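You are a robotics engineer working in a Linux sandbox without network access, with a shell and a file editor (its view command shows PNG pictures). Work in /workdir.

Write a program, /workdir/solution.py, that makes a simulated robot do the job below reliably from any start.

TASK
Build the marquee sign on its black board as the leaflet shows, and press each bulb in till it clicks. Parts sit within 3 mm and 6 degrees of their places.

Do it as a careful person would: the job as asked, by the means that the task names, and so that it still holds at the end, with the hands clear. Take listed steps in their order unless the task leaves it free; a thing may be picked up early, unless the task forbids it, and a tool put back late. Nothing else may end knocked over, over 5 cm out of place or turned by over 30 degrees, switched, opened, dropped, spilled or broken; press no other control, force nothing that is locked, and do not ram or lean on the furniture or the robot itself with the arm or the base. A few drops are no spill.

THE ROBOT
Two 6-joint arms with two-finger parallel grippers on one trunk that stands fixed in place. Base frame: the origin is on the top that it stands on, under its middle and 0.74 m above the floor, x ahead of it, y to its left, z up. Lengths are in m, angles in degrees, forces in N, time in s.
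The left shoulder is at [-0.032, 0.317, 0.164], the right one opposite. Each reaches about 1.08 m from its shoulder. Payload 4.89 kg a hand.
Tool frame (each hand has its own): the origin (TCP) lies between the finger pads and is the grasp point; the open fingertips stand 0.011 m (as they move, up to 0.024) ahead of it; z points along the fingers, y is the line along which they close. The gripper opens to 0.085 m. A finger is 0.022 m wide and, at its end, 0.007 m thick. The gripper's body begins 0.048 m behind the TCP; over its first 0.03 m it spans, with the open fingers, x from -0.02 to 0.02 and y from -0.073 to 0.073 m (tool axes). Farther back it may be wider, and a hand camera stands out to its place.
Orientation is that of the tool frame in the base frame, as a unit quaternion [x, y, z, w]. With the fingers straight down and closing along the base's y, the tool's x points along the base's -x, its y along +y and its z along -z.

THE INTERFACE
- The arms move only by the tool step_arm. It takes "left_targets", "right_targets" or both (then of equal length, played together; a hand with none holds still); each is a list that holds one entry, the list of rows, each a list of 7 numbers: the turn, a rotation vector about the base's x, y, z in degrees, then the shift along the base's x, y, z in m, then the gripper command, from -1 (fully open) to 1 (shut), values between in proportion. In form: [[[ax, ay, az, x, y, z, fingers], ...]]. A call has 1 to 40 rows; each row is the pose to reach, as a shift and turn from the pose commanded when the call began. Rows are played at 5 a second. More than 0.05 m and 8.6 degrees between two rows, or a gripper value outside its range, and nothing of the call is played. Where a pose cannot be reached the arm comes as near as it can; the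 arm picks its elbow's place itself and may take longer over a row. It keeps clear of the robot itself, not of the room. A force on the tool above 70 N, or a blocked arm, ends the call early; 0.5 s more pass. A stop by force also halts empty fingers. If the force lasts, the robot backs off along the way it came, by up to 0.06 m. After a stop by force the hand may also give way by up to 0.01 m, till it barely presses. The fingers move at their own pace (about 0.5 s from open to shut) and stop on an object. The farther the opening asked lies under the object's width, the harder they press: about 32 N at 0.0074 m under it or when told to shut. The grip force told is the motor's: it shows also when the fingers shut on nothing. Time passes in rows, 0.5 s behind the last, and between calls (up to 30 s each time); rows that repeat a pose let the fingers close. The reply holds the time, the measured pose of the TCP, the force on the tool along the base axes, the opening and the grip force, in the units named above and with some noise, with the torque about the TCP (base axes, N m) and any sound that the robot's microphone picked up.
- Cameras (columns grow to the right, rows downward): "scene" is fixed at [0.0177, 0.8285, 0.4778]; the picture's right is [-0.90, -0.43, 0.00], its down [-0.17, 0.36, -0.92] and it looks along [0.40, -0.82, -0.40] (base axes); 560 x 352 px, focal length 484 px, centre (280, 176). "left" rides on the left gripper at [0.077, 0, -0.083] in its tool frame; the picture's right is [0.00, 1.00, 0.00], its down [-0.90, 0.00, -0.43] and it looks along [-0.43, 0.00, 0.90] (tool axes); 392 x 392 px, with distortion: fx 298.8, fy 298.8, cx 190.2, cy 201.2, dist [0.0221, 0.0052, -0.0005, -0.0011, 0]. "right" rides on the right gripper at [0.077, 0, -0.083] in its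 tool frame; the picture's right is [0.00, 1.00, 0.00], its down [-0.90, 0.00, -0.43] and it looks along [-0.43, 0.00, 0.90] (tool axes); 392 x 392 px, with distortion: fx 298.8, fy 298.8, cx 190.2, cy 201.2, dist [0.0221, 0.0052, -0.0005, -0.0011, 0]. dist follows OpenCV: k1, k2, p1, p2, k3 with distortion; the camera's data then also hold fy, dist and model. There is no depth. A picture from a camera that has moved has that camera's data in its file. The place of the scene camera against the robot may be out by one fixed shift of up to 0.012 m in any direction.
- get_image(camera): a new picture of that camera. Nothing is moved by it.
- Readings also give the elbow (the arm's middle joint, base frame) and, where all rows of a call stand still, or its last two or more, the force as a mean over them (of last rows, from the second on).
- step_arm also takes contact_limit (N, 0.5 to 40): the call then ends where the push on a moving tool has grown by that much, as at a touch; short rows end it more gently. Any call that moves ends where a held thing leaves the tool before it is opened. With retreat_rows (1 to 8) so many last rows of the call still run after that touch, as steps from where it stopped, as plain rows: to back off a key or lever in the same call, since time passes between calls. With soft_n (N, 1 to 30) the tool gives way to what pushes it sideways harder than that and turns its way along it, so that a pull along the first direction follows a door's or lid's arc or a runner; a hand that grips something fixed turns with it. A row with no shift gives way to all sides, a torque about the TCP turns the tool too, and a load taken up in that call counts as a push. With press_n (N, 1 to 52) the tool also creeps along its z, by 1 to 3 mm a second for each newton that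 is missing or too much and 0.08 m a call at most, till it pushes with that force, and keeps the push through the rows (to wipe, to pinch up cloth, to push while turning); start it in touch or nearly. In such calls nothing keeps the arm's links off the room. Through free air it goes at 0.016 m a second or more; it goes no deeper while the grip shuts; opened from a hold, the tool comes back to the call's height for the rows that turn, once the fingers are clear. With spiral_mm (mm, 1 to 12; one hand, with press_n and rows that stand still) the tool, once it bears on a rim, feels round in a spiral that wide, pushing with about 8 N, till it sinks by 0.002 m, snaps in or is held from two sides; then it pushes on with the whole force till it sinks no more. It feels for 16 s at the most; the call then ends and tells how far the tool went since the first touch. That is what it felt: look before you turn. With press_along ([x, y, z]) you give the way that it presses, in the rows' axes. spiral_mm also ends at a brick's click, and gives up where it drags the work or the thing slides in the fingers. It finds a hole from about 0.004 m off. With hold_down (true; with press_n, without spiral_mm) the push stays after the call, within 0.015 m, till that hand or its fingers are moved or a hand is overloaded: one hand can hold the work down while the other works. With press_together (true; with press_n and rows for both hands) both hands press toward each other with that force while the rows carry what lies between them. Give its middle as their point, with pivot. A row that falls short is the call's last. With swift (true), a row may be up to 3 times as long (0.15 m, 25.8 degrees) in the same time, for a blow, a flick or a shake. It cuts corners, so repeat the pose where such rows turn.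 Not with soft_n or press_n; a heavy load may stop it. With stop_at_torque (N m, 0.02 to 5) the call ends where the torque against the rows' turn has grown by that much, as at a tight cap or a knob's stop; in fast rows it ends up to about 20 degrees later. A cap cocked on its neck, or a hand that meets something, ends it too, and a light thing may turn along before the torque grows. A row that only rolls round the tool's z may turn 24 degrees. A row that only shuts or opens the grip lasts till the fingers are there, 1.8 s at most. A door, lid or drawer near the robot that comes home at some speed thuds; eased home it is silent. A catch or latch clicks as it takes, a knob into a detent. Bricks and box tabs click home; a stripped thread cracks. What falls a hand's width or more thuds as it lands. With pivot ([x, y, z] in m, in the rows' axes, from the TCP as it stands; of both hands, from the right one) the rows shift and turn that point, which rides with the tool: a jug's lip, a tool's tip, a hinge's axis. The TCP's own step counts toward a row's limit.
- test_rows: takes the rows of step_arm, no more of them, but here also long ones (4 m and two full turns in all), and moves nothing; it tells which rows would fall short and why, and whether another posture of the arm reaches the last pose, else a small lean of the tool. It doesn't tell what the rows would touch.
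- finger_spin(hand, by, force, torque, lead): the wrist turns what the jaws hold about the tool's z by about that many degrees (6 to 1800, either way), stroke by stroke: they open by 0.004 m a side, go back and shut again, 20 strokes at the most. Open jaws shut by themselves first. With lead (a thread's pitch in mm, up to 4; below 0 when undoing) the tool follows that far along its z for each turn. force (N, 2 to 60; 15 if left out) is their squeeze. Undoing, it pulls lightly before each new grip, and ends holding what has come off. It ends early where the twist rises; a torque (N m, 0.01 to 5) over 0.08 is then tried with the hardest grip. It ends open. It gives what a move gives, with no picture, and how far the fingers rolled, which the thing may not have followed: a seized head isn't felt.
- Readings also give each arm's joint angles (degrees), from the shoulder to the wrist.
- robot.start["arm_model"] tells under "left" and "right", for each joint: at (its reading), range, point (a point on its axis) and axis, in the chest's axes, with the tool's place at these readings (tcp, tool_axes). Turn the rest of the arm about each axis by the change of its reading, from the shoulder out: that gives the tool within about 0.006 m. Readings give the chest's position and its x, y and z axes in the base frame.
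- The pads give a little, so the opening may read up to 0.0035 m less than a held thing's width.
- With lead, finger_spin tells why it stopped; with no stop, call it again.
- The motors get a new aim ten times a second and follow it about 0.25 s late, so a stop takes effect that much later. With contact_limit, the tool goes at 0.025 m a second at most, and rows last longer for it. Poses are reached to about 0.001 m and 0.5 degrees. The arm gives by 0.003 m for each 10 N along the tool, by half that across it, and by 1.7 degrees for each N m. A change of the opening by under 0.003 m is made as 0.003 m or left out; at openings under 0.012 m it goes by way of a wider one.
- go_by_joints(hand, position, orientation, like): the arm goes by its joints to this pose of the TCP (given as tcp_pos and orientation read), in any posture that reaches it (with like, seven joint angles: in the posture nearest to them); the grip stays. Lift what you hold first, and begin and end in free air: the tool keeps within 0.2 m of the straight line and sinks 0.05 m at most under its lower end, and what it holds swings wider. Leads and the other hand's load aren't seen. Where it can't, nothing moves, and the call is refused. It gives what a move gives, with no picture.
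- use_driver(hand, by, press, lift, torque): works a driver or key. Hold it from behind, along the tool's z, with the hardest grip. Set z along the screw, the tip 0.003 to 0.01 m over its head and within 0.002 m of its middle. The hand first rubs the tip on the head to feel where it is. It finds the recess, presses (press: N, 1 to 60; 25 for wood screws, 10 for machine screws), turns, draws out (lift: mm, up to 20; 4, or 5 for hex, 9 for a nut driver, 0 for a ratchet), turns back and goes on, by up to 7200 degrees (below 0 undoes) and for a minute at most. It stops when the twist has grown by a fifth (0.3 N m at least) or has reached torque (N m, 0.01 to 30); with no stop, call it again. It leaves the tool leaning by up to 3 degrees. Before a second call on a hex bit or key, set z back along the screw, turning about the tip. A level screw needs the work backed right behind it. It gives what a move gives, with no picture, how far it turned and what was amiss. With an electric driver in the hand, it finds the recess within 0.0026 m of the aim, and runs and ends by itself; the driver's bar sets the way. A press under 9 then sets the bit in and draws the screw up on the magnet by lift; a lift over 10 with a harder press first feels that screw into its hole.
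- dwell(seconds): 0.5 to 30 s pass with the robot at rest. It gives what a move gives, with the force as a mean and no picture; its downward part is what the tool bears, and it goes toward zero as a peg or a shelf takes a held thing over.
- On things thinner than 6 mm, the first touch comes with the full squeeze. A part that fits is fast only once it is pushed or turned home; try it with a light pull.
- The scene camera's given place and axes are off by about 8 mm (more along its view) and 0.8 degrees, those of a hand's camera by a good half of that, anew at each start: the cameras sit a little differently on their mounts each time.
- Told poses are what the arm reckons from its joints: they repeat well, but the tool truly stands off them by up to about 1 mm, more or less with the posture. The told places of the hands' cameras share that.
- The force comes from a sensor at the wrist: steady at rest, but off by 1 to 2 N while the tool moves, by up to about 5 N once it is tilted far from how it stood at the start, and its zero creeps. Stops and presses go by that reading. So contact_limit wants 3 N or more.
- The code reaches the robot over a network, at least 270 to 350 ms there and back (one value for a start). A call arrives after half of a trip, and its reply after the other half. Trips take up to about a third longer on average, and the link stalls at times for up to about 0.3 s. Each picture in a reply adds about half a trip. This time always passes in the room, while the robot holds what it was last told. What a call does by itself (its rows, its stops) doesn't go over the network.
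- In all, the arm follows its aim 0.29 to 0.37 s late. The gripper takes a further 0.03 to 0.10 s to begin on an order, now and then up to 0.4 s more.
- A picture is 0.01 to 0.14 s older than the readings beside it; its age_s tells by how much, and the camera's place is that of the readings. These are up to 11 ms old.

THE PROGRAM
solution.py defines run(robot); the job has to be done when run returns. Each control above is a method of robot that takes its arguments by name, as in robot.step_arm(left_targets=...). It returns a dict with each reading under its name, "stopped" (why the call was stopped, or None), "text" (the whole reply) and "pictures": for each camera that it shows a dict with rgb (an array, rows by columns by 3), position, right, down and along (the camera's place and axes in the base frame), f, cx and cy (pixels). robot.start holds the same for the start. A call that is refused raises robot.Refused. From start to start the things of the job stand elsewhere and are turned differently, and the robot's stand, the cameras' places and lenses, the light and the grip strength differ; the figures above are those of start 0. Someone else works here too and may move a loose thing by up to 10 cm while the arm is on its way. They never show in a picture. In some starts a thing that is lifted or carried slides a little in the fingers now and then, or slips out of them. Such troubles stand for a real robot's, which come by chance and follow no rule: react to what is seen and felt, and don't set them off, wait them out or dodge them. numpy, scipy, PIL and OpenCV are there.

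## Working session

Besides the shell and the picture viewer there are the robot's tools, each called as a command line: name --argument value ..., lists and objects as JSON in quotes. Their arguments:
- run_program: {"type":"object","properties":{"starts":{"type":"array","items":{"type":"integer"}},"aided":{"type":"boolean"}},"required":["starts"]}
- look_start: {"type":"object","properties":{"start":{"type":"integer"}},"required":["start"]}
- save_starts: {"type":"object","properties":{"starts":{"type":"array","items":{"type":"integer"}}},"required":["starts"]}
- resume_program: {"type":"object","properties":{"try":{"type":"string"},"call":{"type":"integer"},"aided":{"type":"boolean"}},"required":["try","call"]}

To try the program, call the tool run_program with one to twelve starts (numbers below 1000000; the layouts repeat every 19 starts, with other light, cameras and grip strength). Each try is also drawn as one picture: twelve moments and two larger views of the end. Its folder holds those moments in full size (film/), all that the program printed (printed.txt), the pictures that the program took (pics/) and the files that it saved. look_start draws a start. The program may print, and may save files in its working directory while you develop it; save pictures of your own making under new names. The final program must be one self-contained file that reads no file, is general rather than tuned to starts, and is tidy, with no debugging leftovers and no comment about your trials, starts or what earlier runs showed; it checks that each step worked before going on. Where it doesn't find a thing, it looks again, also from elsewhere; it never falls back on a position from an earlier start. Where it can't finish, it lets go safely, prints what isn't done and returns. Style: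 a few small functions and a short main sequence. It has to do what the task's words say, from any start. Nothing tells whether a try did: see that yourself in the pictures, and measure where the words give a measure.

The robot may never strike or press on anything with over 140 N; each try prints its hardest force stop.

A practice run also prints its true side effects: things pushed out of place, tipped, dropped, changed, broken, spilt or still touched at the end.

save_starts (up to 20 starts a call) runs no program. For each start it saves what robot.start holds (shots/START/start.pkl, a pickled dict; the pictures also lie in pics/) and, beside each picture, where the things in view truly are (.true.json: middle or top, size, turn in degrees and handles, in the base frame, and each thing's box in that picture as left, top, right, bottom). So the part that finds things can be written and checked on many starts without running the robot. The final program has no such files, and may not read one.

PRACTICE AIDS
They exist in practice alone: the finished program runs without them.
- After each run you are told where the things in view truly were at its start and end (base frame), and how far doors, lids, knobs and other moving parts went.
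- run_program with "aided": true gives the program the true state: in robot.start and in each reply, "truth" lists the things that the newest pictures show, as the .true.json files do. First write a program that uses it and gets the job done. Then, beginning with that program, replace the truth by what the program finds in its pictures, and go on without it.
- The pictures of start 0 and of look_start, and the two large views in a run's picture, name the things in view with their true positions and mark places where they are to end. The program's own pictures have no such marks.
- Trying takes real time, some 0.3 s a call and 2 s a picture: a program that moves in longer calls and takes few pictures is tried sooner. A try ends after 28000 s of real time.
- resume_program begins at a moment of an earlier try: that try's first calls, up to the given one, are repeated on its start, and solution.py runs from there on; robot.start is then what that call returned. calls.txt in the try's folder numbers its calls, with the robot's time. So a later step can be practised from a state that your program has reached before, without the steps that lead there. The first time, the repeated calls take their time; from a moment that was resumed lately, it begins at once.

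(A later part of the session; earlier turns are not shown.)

View /workdir/tmp/m0.png

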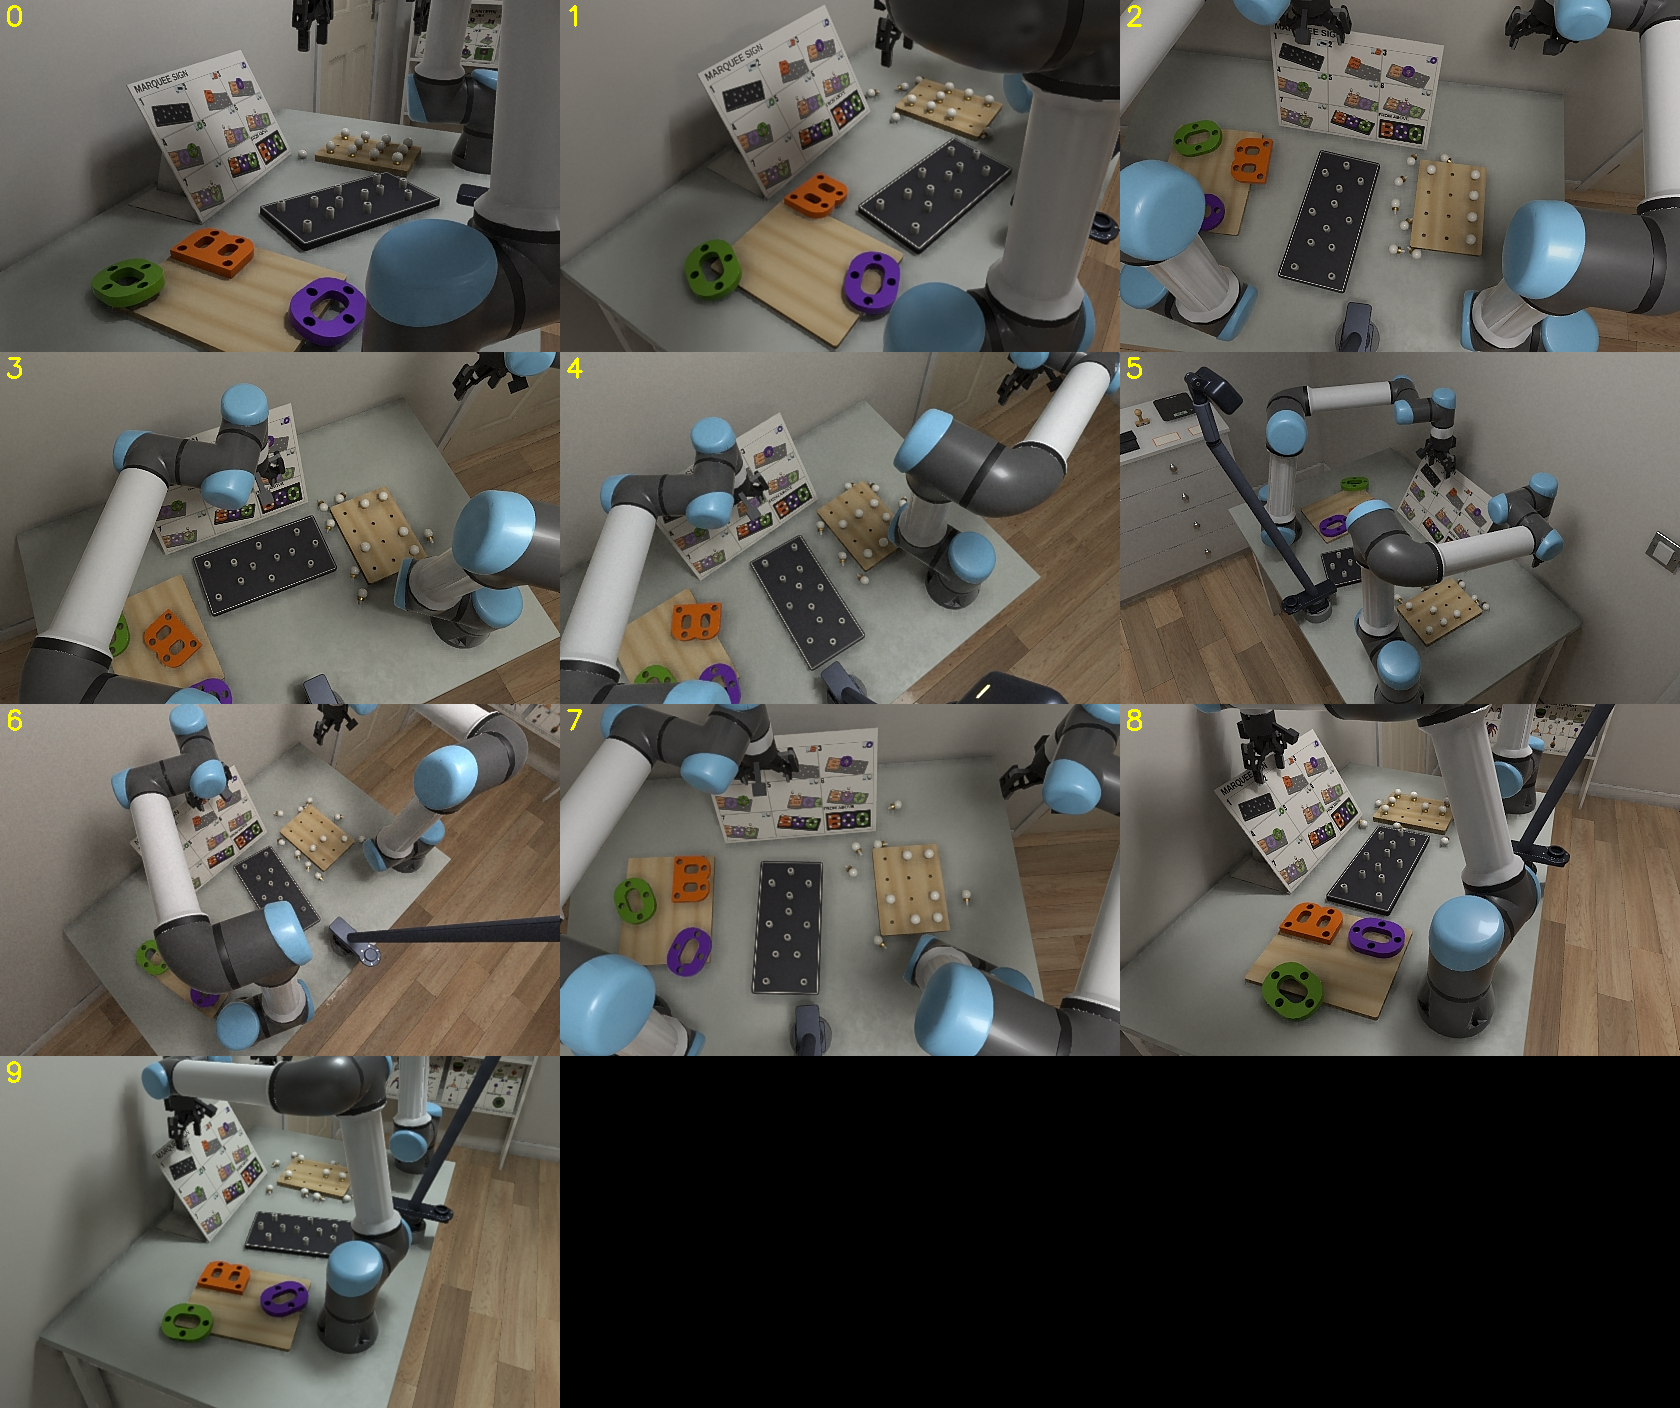

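View /workdir/tmp/m10.png

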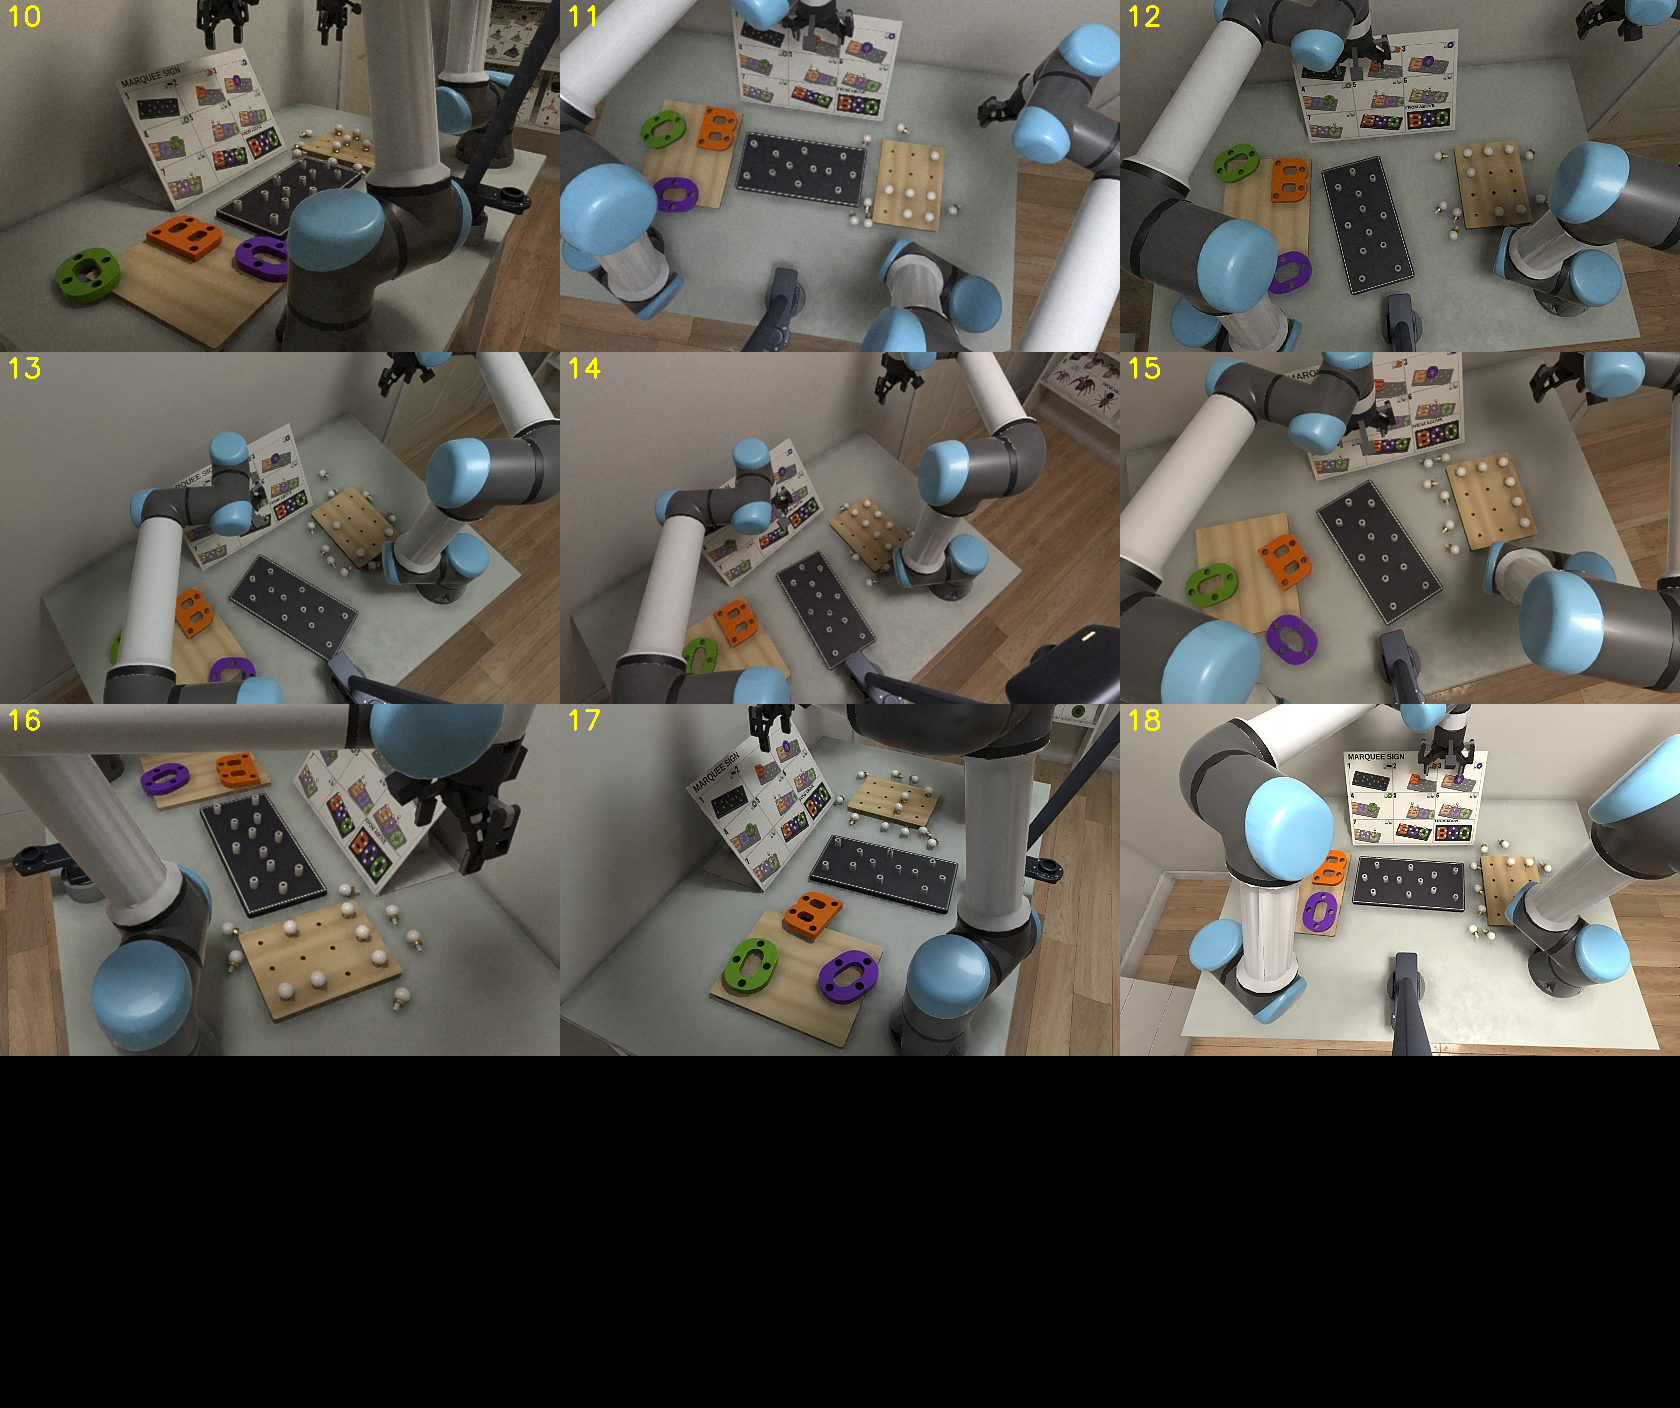

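```bash
cd /workdir; cat > solution.py <<'E'
import numpy as np, pickle
from scipy.spatial.transform import Rotation as Rot
DOWN = Rot.from_quat([0,1,0,0])
def rz(a): return Rot.from_euler('z',a,degrees=True)
def ry(a): return Rot.from_euler('y',a,degrees=True)
class Arm:
    def __init__(s, robot, side):
        s.r, s.side = robot, side
        s.p = np.array(robot.start[side+'_tcp_pos']); s.R = Rot.from_quat(robot.start[side+'_orientation']); s.g=-1
    def go(s, p, R, g=None):
        g = s.g if g is None else g
        d = np.array(p)-s.p; rv=(R*s.R.inv()).as_rotvec(degrees=True)
        n = int(max(1,np.ceil(np.linalg.norm(d)/0.04),np.ceil(np.linalg.norm(rv)/8)))
        rows=[[*(rv*k/n),*(d*k/n),g] for k in range(1,n+1)]
        rows+= [rows[-1]]
        rep=s.r.step_arm(**{s.side+'_targets':[[list(map(float,r)) for r in rows]]})
        s.p=np.array(p);s.R=R;s.g=g
        print(rep['text'], list(rep['pictures']), list(rep.keys()))
        return rep
def run(robot):
    L=Arm(robot,'left'); R=Arm(robot,'right')
    out=[]
    def snap(side):
        rep=robot.get_image(camera=side); out.append(rep)
    print(robot.start['truth'])
    L.go([0.45,0.0,0.30],ry(-28)*DOWN); snap('left')
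    for y in (0.12,0,-0.12):
        for (x,z) in ((0.57,0.27),(0.53,0.2),(0.49,0.13)):
            L.go([x,y,z],ry(-28)*DOWN); snap('left')
    L.go([0.3,0.0,0.25],ry(25)*DOWN); snap('left')
    L.go([0.3,0.0,0.12],DOWN); snap('left')
    L.go([0.42,0.25,0.12],DOWN); snap('left')
    L.go([0.35,0.33,0.3],ry(25)*DOWN); snap('left')
    R.go([0.35,-0.33,0.3],ry(25)*DOWN); snap('right')
    R.go([0.487,-0.249,0.05],DOWN); snap('right')
    R.go([0.487,-0.249,0.09],DOWN)
    R.go([0.42,-0.33,0.09],DOWN); snap('right')
    pickle.dump(out,open('views.pkl','wb'))
E
```

```text
(no output)
```

run_program --starts '[3]' --aided true

```text
start 3: the program ran to its end; ended at 46 s after 35 calls; force stops 0; side effects: none; picture: runs/002_start3/film.png
truly, at the start (base frame, m): marquee board middle [0.391, -0.015, 0.019], turned -92.0 degrees; marquee letter middle [0.295, 0.276, 0.021], turned 112.0 degrees; marquee letter middle [0.127, 0.246, 0.016], turned -1.0 degrees; marquee letter middle [0.374, 0.412, 0.021], turned -90.0 degrees; globe bulb middle [0.492, -0.292, 0.011], turned -157.0 degrees; globe bulb middle [0.264, -0.392, 0.027], turned -90.0 degrees; globe bulb middle [0.322, -0.276, 0.027], turned -90.0 degrees; globe bulb middle [0.489, -0.229, 0.011], turned -85.0 degrees; globe bulb middle [0.322, -0.392, 0.027], turned -90.0 degrees; globe bulb middle [0.21, -0.211, 0.011], turned 49.0 degrees; globe bulb middle [0.273, -0.221, 0.011], turned 51.0 degrees; globe bulb middle [0.288, -0.461, 0.011], turned 88.0 degrees; globe bulb middle [0.423, -0.22, 0.011], turned 46.0 degrees; globe bulb middle [0.438, -0.334, 0.027], turned -90.0 degrees; globe bulb middle [0.438, -0.392, 0.027], turned -90.0 degrees; marquee leaflet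 middle [0.614, 0.01, 0.133], turned -90.0 degrees
truly, at the end (base frame, m): marquee board middle [0.391, -0.015, 0.019], turned -92.0 degrees; marquee letter middle [0.295, 0.276, 0.021], turned 112.0 degrees; marquee letter middle [0.127, 0.246, 0.016], turned -1.0 degrees; marquee letter middle [0.374, 0.412, 0.021], turned -90.0 degrees; globe bulb middle [0.492, -0.292, 0.011], turned -157.0 degrees; globe bulb middle [0.176, -0.31, 0.011], turned 1.0 degrees; globe bulb middle [0.264, -0.392, 0.027], turned -90.0 degrees; globe bulb middle [0.322, -0.276, 0.027], turned -90.0 degrees; globe bulb middle [0.489, -0.229, 0.011], turned -85.0 degrees; globe bulb middle [0.322, -0.392, 0.027], turned -90.0 degrees; globe bulb middle [0.21, -0.211, 0.011], turned 49.0 degrees; globe bulb middle [0.273, -0.221, 0.011], turned 51.0 degrees; globe bulb middle [0.288, -0.461, 0.011], turned 88.0 degrees; globe bulb middle [0.423, -0.22, 0.011], turned 46.0 degrees; globe bulb middle [0.438, -0.334, 0.027], turned -90.0 degrees; globe bulb middle [0.438, -0.392, 0.027], turned -90.0 degrees
t position', 'chest axes', 'truth', 'pictures']
time: 43.2
left_tcp_pos: [0.3497, 0.3296, 0.3001]
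left_orientation: [-0.001, 0.977, -0.001, -0.215]
left_contact_force: [-0.2, 0.6, 0.1]
left_moment: [-0.06, -0.05, 0.04]
left_finger_gap: 0.0851
left_grip_force: 0.0
left_joint angles: [-6.5, -14.2, 0.0, 106.3, 67.4, 92.6, -5.9]
left_elbow: [-0.043, 0.401, 0.576]
right_tcp_pos: [0.4867, -0.2495, 0.0901]
right_orientation: [0.002, 1.0, 0.002, 0.0]
right_contact_force: [0.1, 0.0, -0.3]
right_moment: [0.02, 0.0, -0.01]
right_finger_gap: 0.0851
right_grip_force: 0.1
right_joint angles: [4.7, 5.6, 0.0, 125.0, 130.6, 89.8, 4.9]
right_elbow: [0.101, -0.4101, 0.587]
right joints allow a turn about the tool's z of: [170.0, -180.0]
chest position: [0.0001, -0.0001, 0.164]
chest axes: [[1.0, 0.0, 0.0], [0.0, 1.0, 0.0], [0.0, 0.0, 1.0]] [] ['stopped', 'text', 'time', 'left_tcp_pos', 'left_orientation', 'left_contact_force', 'left_moment', 'left_finger_gap', 'left_grip_force', 'left_joint angles', 'left_elbow', 'right_tcp_pos', 'right_orientation', 'right_contact_force', 'right_moment', 'right_finger_gap', 'right_grip_force', 'right_joint angles', 'right_elbow', "right joints allow a turn about the tool's z of", 'chest position', 'chest axes', 'truth', 'pictures']
time: 44.9
left_tcp_pos: [0.3497, 0.3295, 0.3001]
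left_orientation: [-0.001, 0.977, -0.001, -0.215]
left_contact_force: [-0.2, 0.6, 0.1]
left_moment: [-0.06, -0.04, 0.04]
left_finger_gap: 0.0851
left_grip_force: 0.1
left_joint angles: [-6.5, -14.2, 0.0, 106.3, 67.4, 92.6, -5.9]
left_elbow: [-0.043, 0.401, 0.576]
right_tcp_pos: [0.4199, -0.3299, 0.0899]
right_orientation: [0.002, 1.0, 0.003, 0.0]
right_contact_force: [0.5, 0.4, -0.2]
right_moment: [-0.04, 0.07, -0.01]
right_finger_gap: 0.0851
right_grip_force: 0.0
right_joint angles: [-7.3, -7.2, 0.0, 137.6, 130.3, 89.7, -7.1]
right_elbow: [0.0079, -0.406, 0.586]
right joints allow a turn about the tool's z of: [180.0, -160.0]
chest position: [0.0001, -0.0001, 0.164]
chest axes: [[1.0, -0.0001, 0.0], [0.0001, 1.0, 0.0], [0.0, 0.0, 1.0]] [] ['stopped', 'text', 'time', 'left_tcp_pos', 'left_orientation', 'left_contact_force', 'left_moment', 'left_finger_gap', 'left_grip_force', 'left_joint angles', 'left_elbow', 'right_tcp_pos', 'right_orientation', 'right_contact_force', 'right_moment', 'right_finger_gap', 'right_grip_force', 'right_joint angles', 'right_elbow', "right joints allow a turn about the tool's z of", 'chest position', 'chest axes', 'truth', 'pictures']
```

```bash
cd /workdir; ls -R runs/002_start3 | head -70; head -c 3000 runs/002_start3/printed.txt; cat runs/002_start3/calls.txt | head -20; cat > tmp/mv.py <<'E'
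import pickle, numpy as np, cv2, sys
v=pickle.load(open(sys.argv[1],'rb'))
ims=[list(r['pictures'].values())[0]['rgb'] for r in v]
a,b=int(sys.argv[2]),int(sys.argv[3]); sc=float(sys.argv[4]); nc=int(sys.argv[5])
ims=[cv2.resize(i,None,fx=sc,fy=sc,interpolation=cv2.INTER_CUBIC) for i in ims[a:b]]
if len(sys.argv)>6: ims=[i[::-1,::-1] for i in ims]
while len(ims)%nc: ims.append(ims[0]*0)
cv2.imwrite('tmp/v.png',np.vstack([np.hstack(ims[i:i+nc]) for i in range(0,len(ims),nc)])[:,:,::-1])
E
python3 tmp/mv.py runs/002_start3/views.pkl 1 10 1.4 3 r; cp tmp/v.png tmp/v1.png; python3 tmp/mv.py runs/002_start3/views.pkl 10 17 1.4 3
```

```text
runs/002_start3:
calls.txt
film
film.png
pics
printed.txt
solution.py
views.pkl

runs/002_start3/film:
00_0s.png
01_7s.png
02_7s.png
03_12s.png
04_19s.png
05_27s.png
06_27s.png
07_32s.png
08_38s.png
09_43s.png
10_43s.png
11_46s.png

runs/002_start3/pics:
000_left.json
000_left.png
000_right.json
000_right.png
000_scene.json
000_scene.png
002_left.json
002_left.png
004_left.json
004_left.png
007_left.json
007_left.png
009_left.json
009_left.png
012_left.json
012_left.png
014_left.json
014_left.png
016_left.json
016_left.png
019_left.json
019_left.png
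021_left.json
021_left.png
023_left.json
023_left.png
026_left.json
026_left.png
028_left.json
028_left.png
031_left.json
031_left.png
033_left.json
033_left.png
036_right.json
036_right.png
038_right.json
038_right.png
042_right.json
042_right.png
[{'name': 'marquee board', 'centre': [0.391, -0.015, 0.019], 'size': [0.35, 0.17, 0.037], 'yaw': -92.0, 'tilt': 0, 'foot_top_z': [0.0, 0.037]}, {'name': 'marquee letter', 'centre': [0.295, 0.276, 0.021], 'size': [0.095, 0.125, 0.018], 'yaw': 112.0, 'tilt': 0, 'foot_top_z': [0.012, 0.03]}, {'name': 'marquee letter', 'centre': [0.127, 0.246, 0.016], 'size': [0.095, 0.125, 0.018], 'yaw': -1.0, 'tilt': 9, 'foot_top_z': [0.0, 0.033]}, {'name': 'marquee letter', 'centre': [0.374, 0.412, 0.021], 'size': [0.095, 0.125, 0.018], 'yaw': -90.0, 'tilt': 0, 'foot_top_z': [0.012, 0.03]}, {'name': 'globe bulb', 'centre': [0.492, -0.292, 0.011], 'size': [0.026, 0.024, 0.043], 'yaw': -157.0, 'tilt': 82, 'foot_top_z': [-0.004, 0.026]}, {'name': 'globe bulb', 'centre': [0.264, -0.392, 0.027], 'size': [0.026, 0.024, 0.043], 'yaw': -90.0, 'tilt': 0, 'foot_top_z': [0.006, 0.049]}, {'name': 'globe bulb', 'centre': [0.322, -0.276, 0.027], 'size': [0.026, 0.024, 0.043], 'yaw': -90.0, 'tilt': 0, 'foot_top_z': [0.006, 0.049]}, {'name': 'globe bulb', 'centre': [0.489, -0.229, 0.011], 'size': [0.026, 0.024, 0.043], 'yaw': -85.0, 'tilt': 82, 'foot_top_z': [-0.004, 0.026]}, {'name': 'globe bulb', 'centre': [0.322, -0.392, 0.027], 'size': [0.026, 0.024, 0.043], 'yaw': -90.0, 'tilt': 0, 'foot_top_z': [0.006, 0.049]}, {'name': 'globe bulb', 'centre': [0.21, -0.211, 0.011], 'size': [0.026, 0.024, 0.043], 'yaw': 49.0, 'tilt': 82, 'foot_top_z': [-0.004, 0.026]}, {'name': 'globe bulb', 'centre': [0.273, -0.221, 0.011], 'size': [0.026, 0.024, 0.043], 'yaw': 51.0, 'tilt':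 82, 'foot_top_z': [-0.004, 0.026]}, {'name': 'globe bulb', 'centre': [0.288, -0.461, 0.011], 'size': [0.026, 0.024, 0.043], 'yaw': 88.0, 'tilt': 82, 'foot_top_z': [-0.004, 0.026]}, {'name': 'globe bulb', 'centre': [0.423, -0.22, 0.011], 'size': [0.026, 0.024, 0.043], 'yaw': 46.0, 'tilt': 82, 'foot_top_z': [-0.004, 0.026]}, {'name': 'globe bulb', 'centre': [0.438, -0.334, 0.027], 'size': [0.026, 0.024, 0.043], 'yaw': -90.0, 'tilt': 0, 'foot_top_z': [0.006, 0.049]}, {'name': 'globe bulb', 'centre': [0.438, -0.392, 0.027], 'size': [0.026, 0.024, 0.043], 'yaw': -90.0, 'tilt': 0, 'foot_top_z': [0.006, 0.049]}, {'name': 'marquee leaflet', 'centre': [0.614, 0.01, 0.133], 'size': [0.42, 0.193, 0.265], 'yaw': -90.0, 'tilt': 0, 'foot_top_z': [0.0, 0.265]}]
time: 1.8
left_tcp_pos: [0.4498, -0.0001, 0.3]
left_orientation: [0.0, 0.97, -0.003, 0.242]
left_contact_force: [-0.2, -0.1, -0.4]
left_moment: [0.05, -0.06, 0.0]
left_finger_gap: 0.0851
left_grip_force: 0.1
left_joint angles: [41.1, 2.1, 0.0, 104.6, 128.7, 107.7, 37.7]
left_elbow: [0.067, 0.4051, 0.589]
right_tcp_pos: [0.4919, -0.5878, 0.3324]
right_orientation: [-0.001, 1.0, -0.001, 0.001]
right_contact_force: [0.3, 0.4, 0.0]
right_moment: [-0.05, 0.05, 0.0]
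right_finger_gap: 0.0851
right_grip_force: 0.1
right_joint angles: [-38.0, -6.6, 0.0, 98.4, 91.9, 90.1, -38.2]
right_elbow: [0.0262, -0.3841, 0.5857]
left joints allow a turn about the tool's z of: [210.0, -130.0]
chest 1 1.8 s step_arm
2 2.2 s get_image
3 4.4 s step_arm
4 4.7 s get_image
5 6.6 s step_arm
6 7.0 s get_image
7 8.9 s step_arm
8 9.3 s get_image
9 11.8 s step_arm
10 12.1 s get_image
11 14.0 s step_arm
12 14.3 s get_image
13 16.2 s step_arm
14 16.5 s get_image
15 19.0 s step_arm
16 19.4 s get_image
17 21.2 s step_arm
18 21.6 s get_image
19 23.5 s step_arm
20 23.9 s get_image
```

View /workdir/tmp/v1.png

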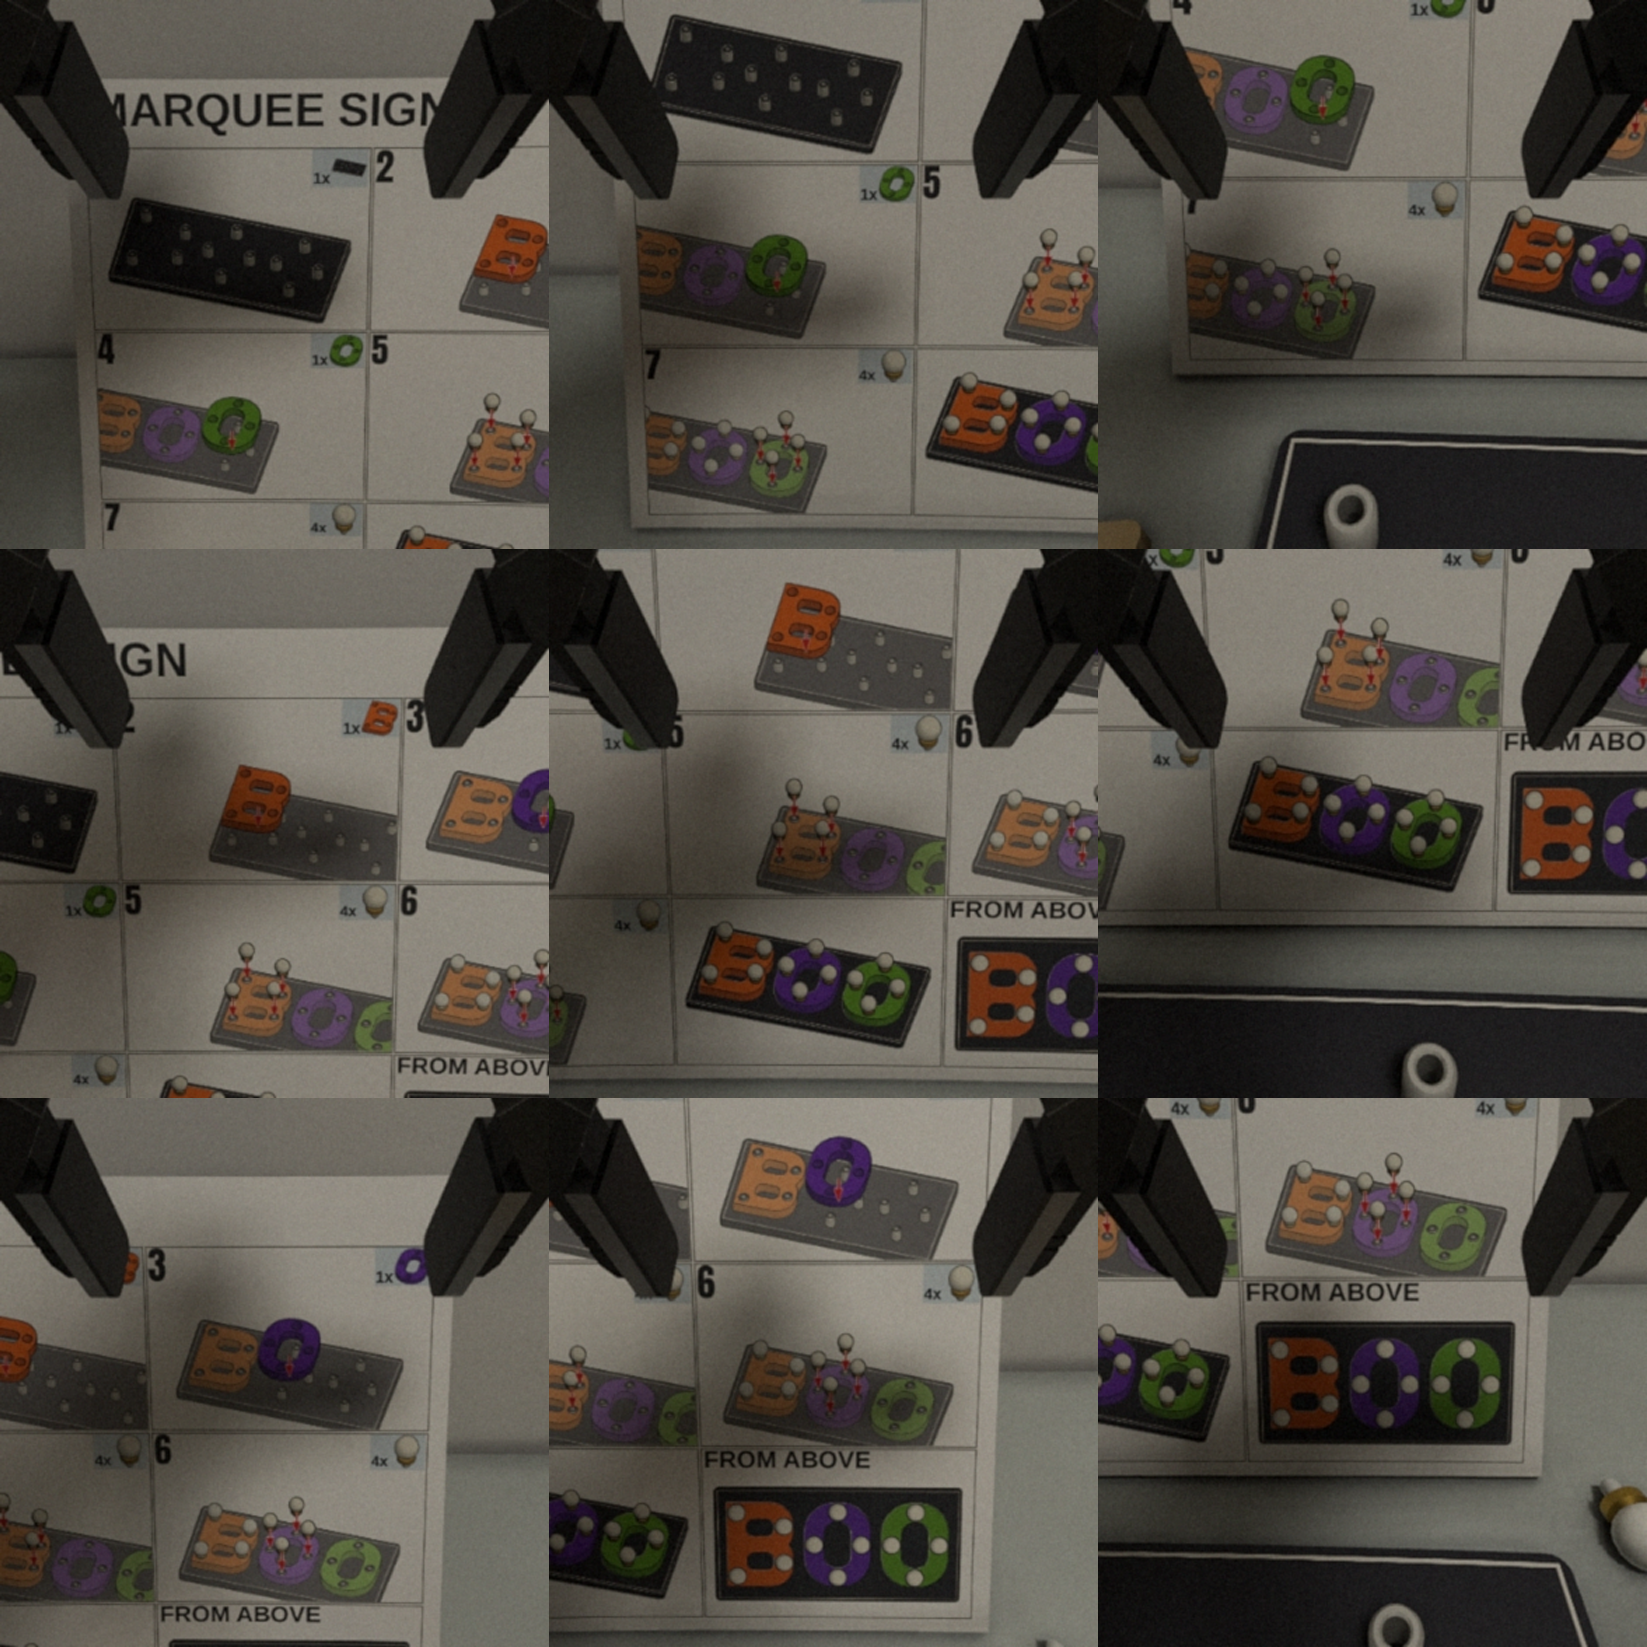

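View /workdir/tmp/v.png

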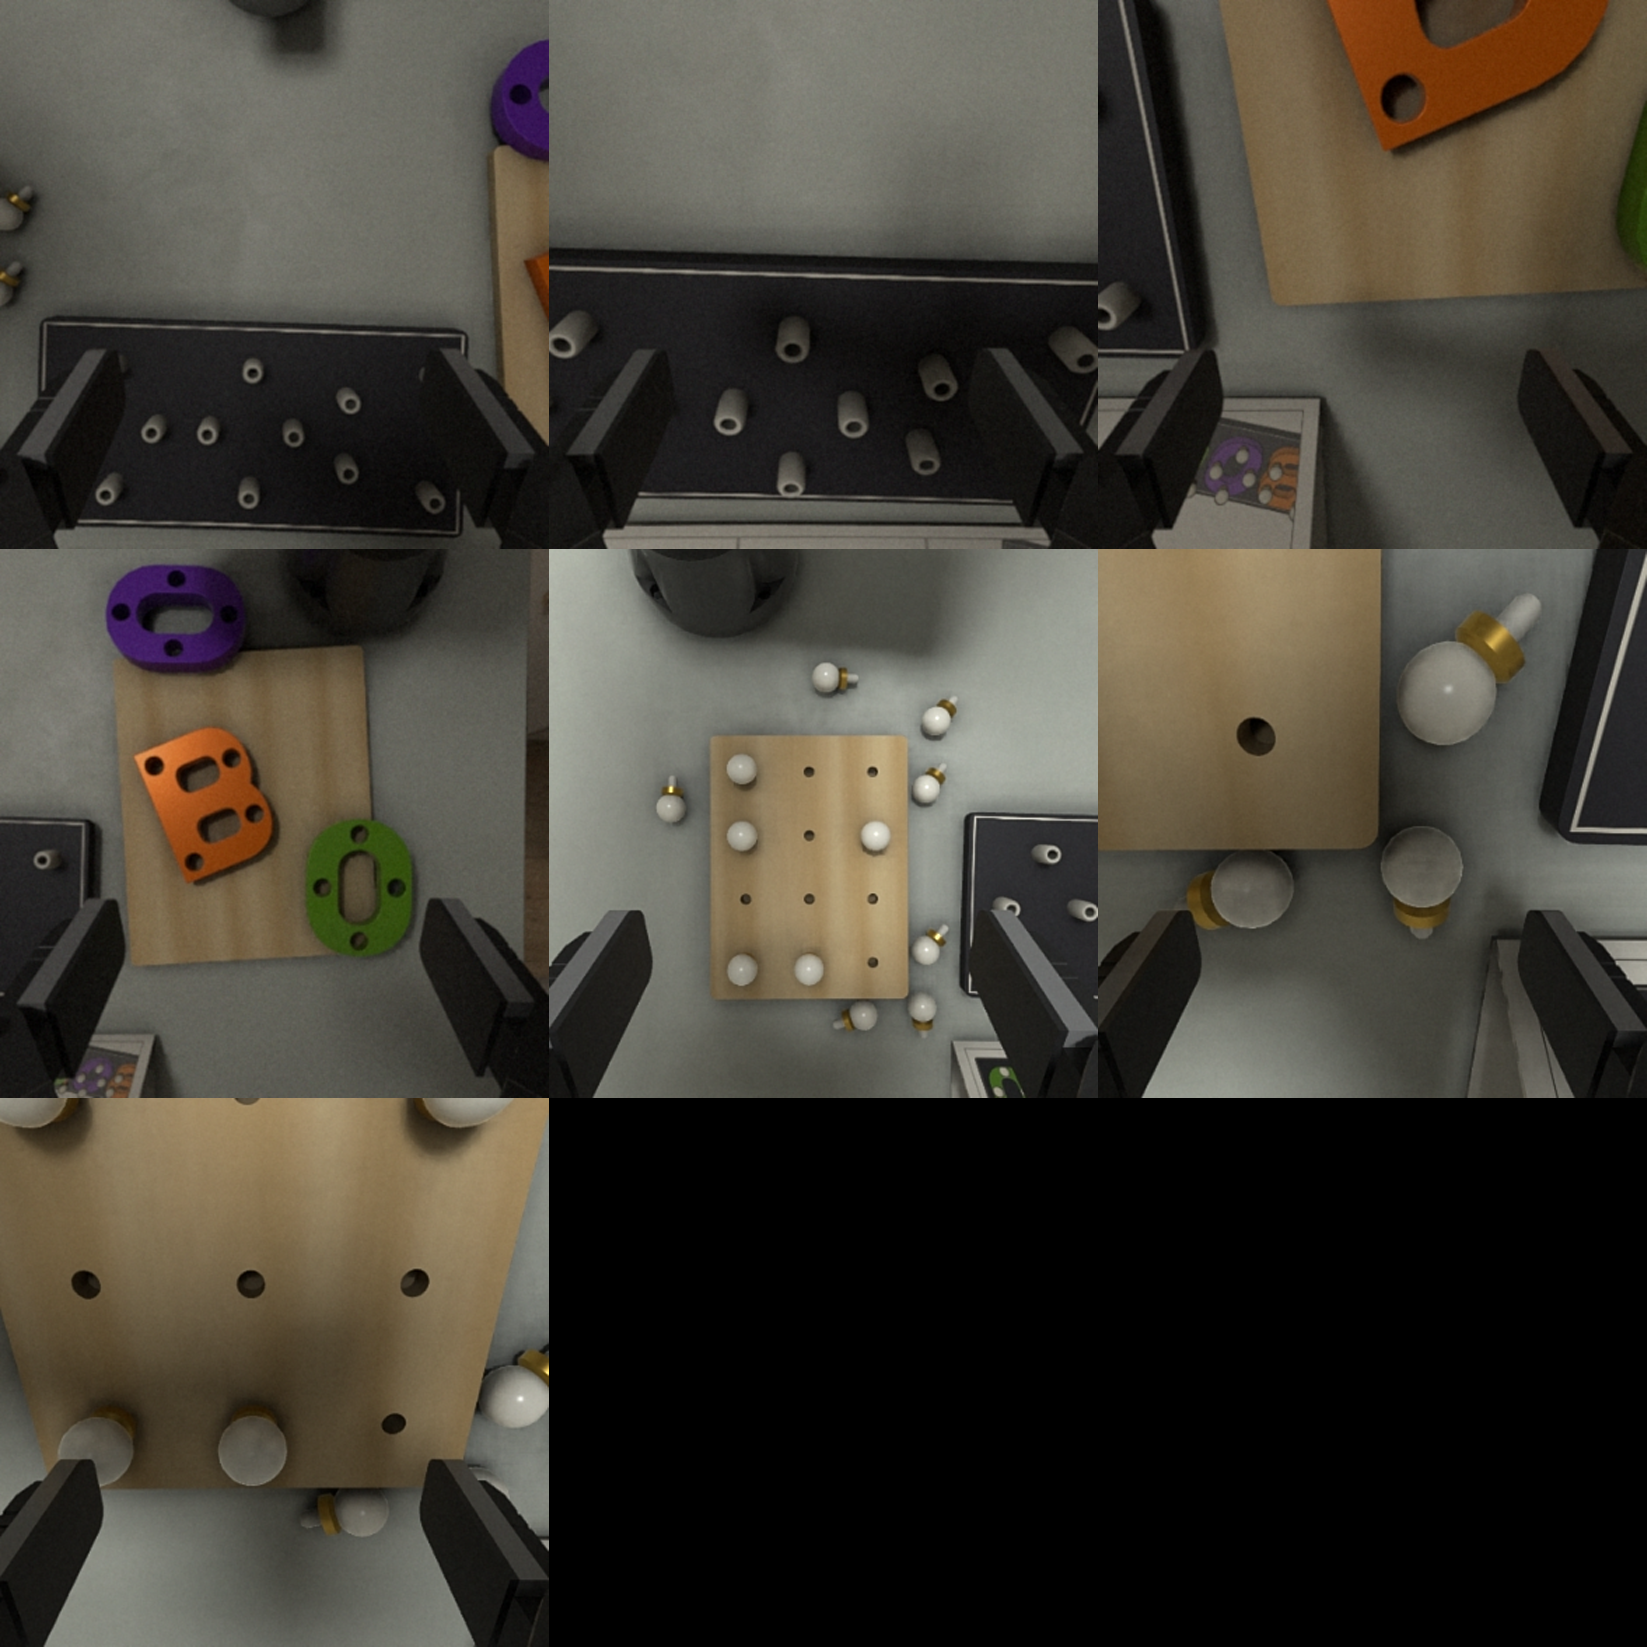

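```bash
cd /workdir; cat > tmp/lib0.py <<'E'
import numpy as np, pickle
from scipy.spatial.transform import Rotation as Rot
DOWN = Rot.from_quat([0,1,0,0])
def rz(a): return Rot.from_euler('z',a,degrees=True)
def ry(a): return Rot.from_euler('y',a,degrees=True)
def rx(a): return Rot.from_euler('x',a,degrees=True)
CAM=np.array([0.077,0,-0.083]); LOOK=np.array([-0.43,0,0.903])
class Arm:
    def __init__(s, robot, side):
        s.r, s.side = robot, side
        s.p = np.array(robot.start[side+'_tcp_pos']); s.R = Rot.from_quat(robot.start[side+'_orientation']); s.g=-1
    def go(s, p, R, g=None, hold=1, **kw):
        g = s.g if g is None else g
        d = np.array(p)-s.p; rv=(R*s.R.inv()).as_rotvec(degrees=True)
        n = int(max(1,np.ceil(np.linalg.norm(d)/0.04),np.ceil(np.linalg.norm(rv)/8)))
        rows=[[*(rv*k/n),*(d*k/n),g] for k in range(1,n+1)]
        rows+= [rows[-1]]*hold
        rep=s.r.step_arm(**{s.side+'_targets':[[list(map(float,r)) for r in rows]]},**kw)
        s.p=np.array(p);s.R=R;s.g=g
        e=np.linalg.norm(np.array(rep[s.side+'_tcp_pos'])-s.p)
        if rep['stopped'] or e>0.002:
            print('short',round(e,4),rep['stopped'],[l for l in rep['text'].split('\n') if not l.startswith(('left','right','chest','time'))])
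            s.p=np.array(rep[s.side+'_tcp_pos']); s.R=Rot.from_quat(rep[s.side+'_orientation'])
        s.rep=rep
        return rep
    def view(s, target, dist, yaw=0, lean=0):
        R=rz(yaw)*ry(25.45-lean)*DOWN
        s.go(np.array(target)-R.apply(LOOK)*dist-R.apply(CAM),R,hold=2)
E
cat tmp/lib0.py > solution.py; cat >> solution.py <<'E'
def run(robot):
    L=Arm(robot,'left'); R=Arm(robot,'right')
    out=[]
    def snap(side):
        rep=robot.get_image(camera=side); out.append(rep)
    b=[0.35,0.02,0.03]
    L.go([0.4,0.02,0.33],DOWN)
    for yaw,lean,d in ((0,10,0.36),(0,0,0.25),(60,10,0.25),(100,20,0.25),(-60,10,0.25),(-120,15,0.25),(-60,35,0.25),(0,35,0.22)):
        L.view(b,d,yaw,lean); snap('left')
    for y in (-0.09,0.02,0.13):
        L.view([0.35,y,0.037],0.15,0,0); snap('left')
    L.view([0.426,0.275,0.03],0.17,0,0); snap('left')
    L.view([0.426,0.275,0.03],0.17,-60,25); snap('left')
    L.view([0.402,0.427,0.03],0.17,0,0); snap('left')
    L.view([0.402,0.427,0.03],0.17,60,25); snap('left')
    L.go([0.4,0.25,0.3],DOWN)
    R.view([0.35,-0.28,0.02],0.36,0,5); snap('right')
    R.view([0.35,0.02,0.02],0.3,0,5); snap('right')
    R.view([0.35,0.02,0.02],0.3,70,15); snap('right')
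    R.view([0.35,0.02,0.02],0.3,-70,15); snap('right')
    R.view([0.513,-0.249,0.012],0.135,-20,0); snap('right')
    R.view([0.513,-0.249,0.012],0.135,-20,25); snap('right')
    R.view([0.46,-0.147,0.012],0.135,-20,0); snap('right')
    R.view([0.46,-0.147,0.012],0.135,50,25); snap('right')
    # gripper pictures
    R.go([0.36,-0.25,0.3],DOWN)
    R.go([0.36,-0.25,0.15],DOWN,g=0.3,hold=3)
    L.go([0.36,0.15,0.3],DOWN)
    L.view([0.36,-0.25,0.21],0.33,-90,90); snap('left')
    R.go([0.36,-0.25,0.15],rz(90)*DOWN); snap('left')
    R.go([0.36,-0.25,0.15],rz(90)*DOWN,g=-1,hold=3); snap('left')
    R.go([0.36,-0.25,0.15],rz(90)*DOWN,g=1,hold=4); snap('left'); snap('right')
    pickle.dump(out,open('views.pkl','wb'))
E
```

```text
(no output)
```

run_program --starts '[11]'

```text
start 11: the program ran to its end; ended at 105 s after 60 calls; force stops 0; side effects: none; picture: runs/003_start11/film.png
truly, at the start (base frame, m): marquee board middle [0.35, 0.02, 0.019], turned -90.0 degrees; marquee letter middle [0.426, 0.275, 0.021], turned -91.0 degrees; marquee letter middle [0.221, 0.348, 0.021], turned 8.0 degrees; marquee letter middle [0.402, 0.427, 0.021], turned -139.0 degrees; globe bulb middle [0.236, -0.142, 0.011], turned -66.0 degrees; globe bulb middle [0.264, -0.284, 0.027], turned -90.0 degrees; globe bulb middle [0.264, -0.342, 0.027], turned -90.0 degrees; globe bulb middle [0.322, -0.226, 0.027], turned -90.0 degrees; globe bulb middle [0.322, -0.284, 0.027], turned -90.0 degrees; globe bulb middle [0.322, -0.342, 0.027], turned -90.0 degrees; globe bulb middle [0.275, -0.176, 0.011], turned 84.0 degrees; globe bulb middle [0.513, -0.249, 0.011], turned 157.0 degrees; globe bulb middle [0.302, -0.415, 0.011], turned -139.0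 degrees; globe bulb middle [0.46, -0.147, 0.011], turned 76.0 degrees; globe bulb middle [0.236, -0.184, 0.011], turned -89.0 degrees; globe bulb middle [0.438, -0.342, 0.027], turned -90.0 degrees
truly, at the end (base frame, m): marquee board middle [0.35, 0.02, 0.019], turned -90.0 degrees; marquee letter middle [0.426, 0.275, 0.021], turned -91.0 degrees; marquee letter middle [0.221, 0.348, 0.021], turned 8.0 degrees; marquee letter middle [0.402, 0.427, 0.021], turned -139.0 degrees; globe bulb middle [0.236, -0.142, 0.011], turned -66.0 degrees; globe bulb middle [0.264, -0.284, 0.027], turned -90.0 degrees; globe bulb middle [0.264, -0.342, 0.027], turned -90.0 degrees; globe bulb middle [0.322, -0.226, 0.027], turned -90.0 degrees; globe bulb middle [0.322, -0.284, 0.027], turned -90.0 degrees; globe bulb middle [0.322, -0.342, 0.027], turned -90.0 degrees; globe bulb middle [0.275, -0.176, 0.011], turned 84.0 degrees; globe bulb middle [0.513, -0.249, 0.011], turned 157.0 degrees; globe bulb middle [0.302, -0.415, 0.011], turned -139.0 degrees; globe bulb middle [0.46, -0.147, 0.011], turned 76.0 degrees; globe bulb middle [0.236, -0.184, 0.011], turned -89.0 degrees; globe bulb middle [0.438, -0.342, 0.027], turned -90.0 degrees
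```

```bash
cd /workdir; python3 tmp/mv.py runs/003_start11/views.pkl 0 16 1 4; cp tmp/v.png tmp/v1.png; python3 tmp/mv.py runs/003_start11/views.pkl 19 28 1.35 3
```

```text
(no output)
```

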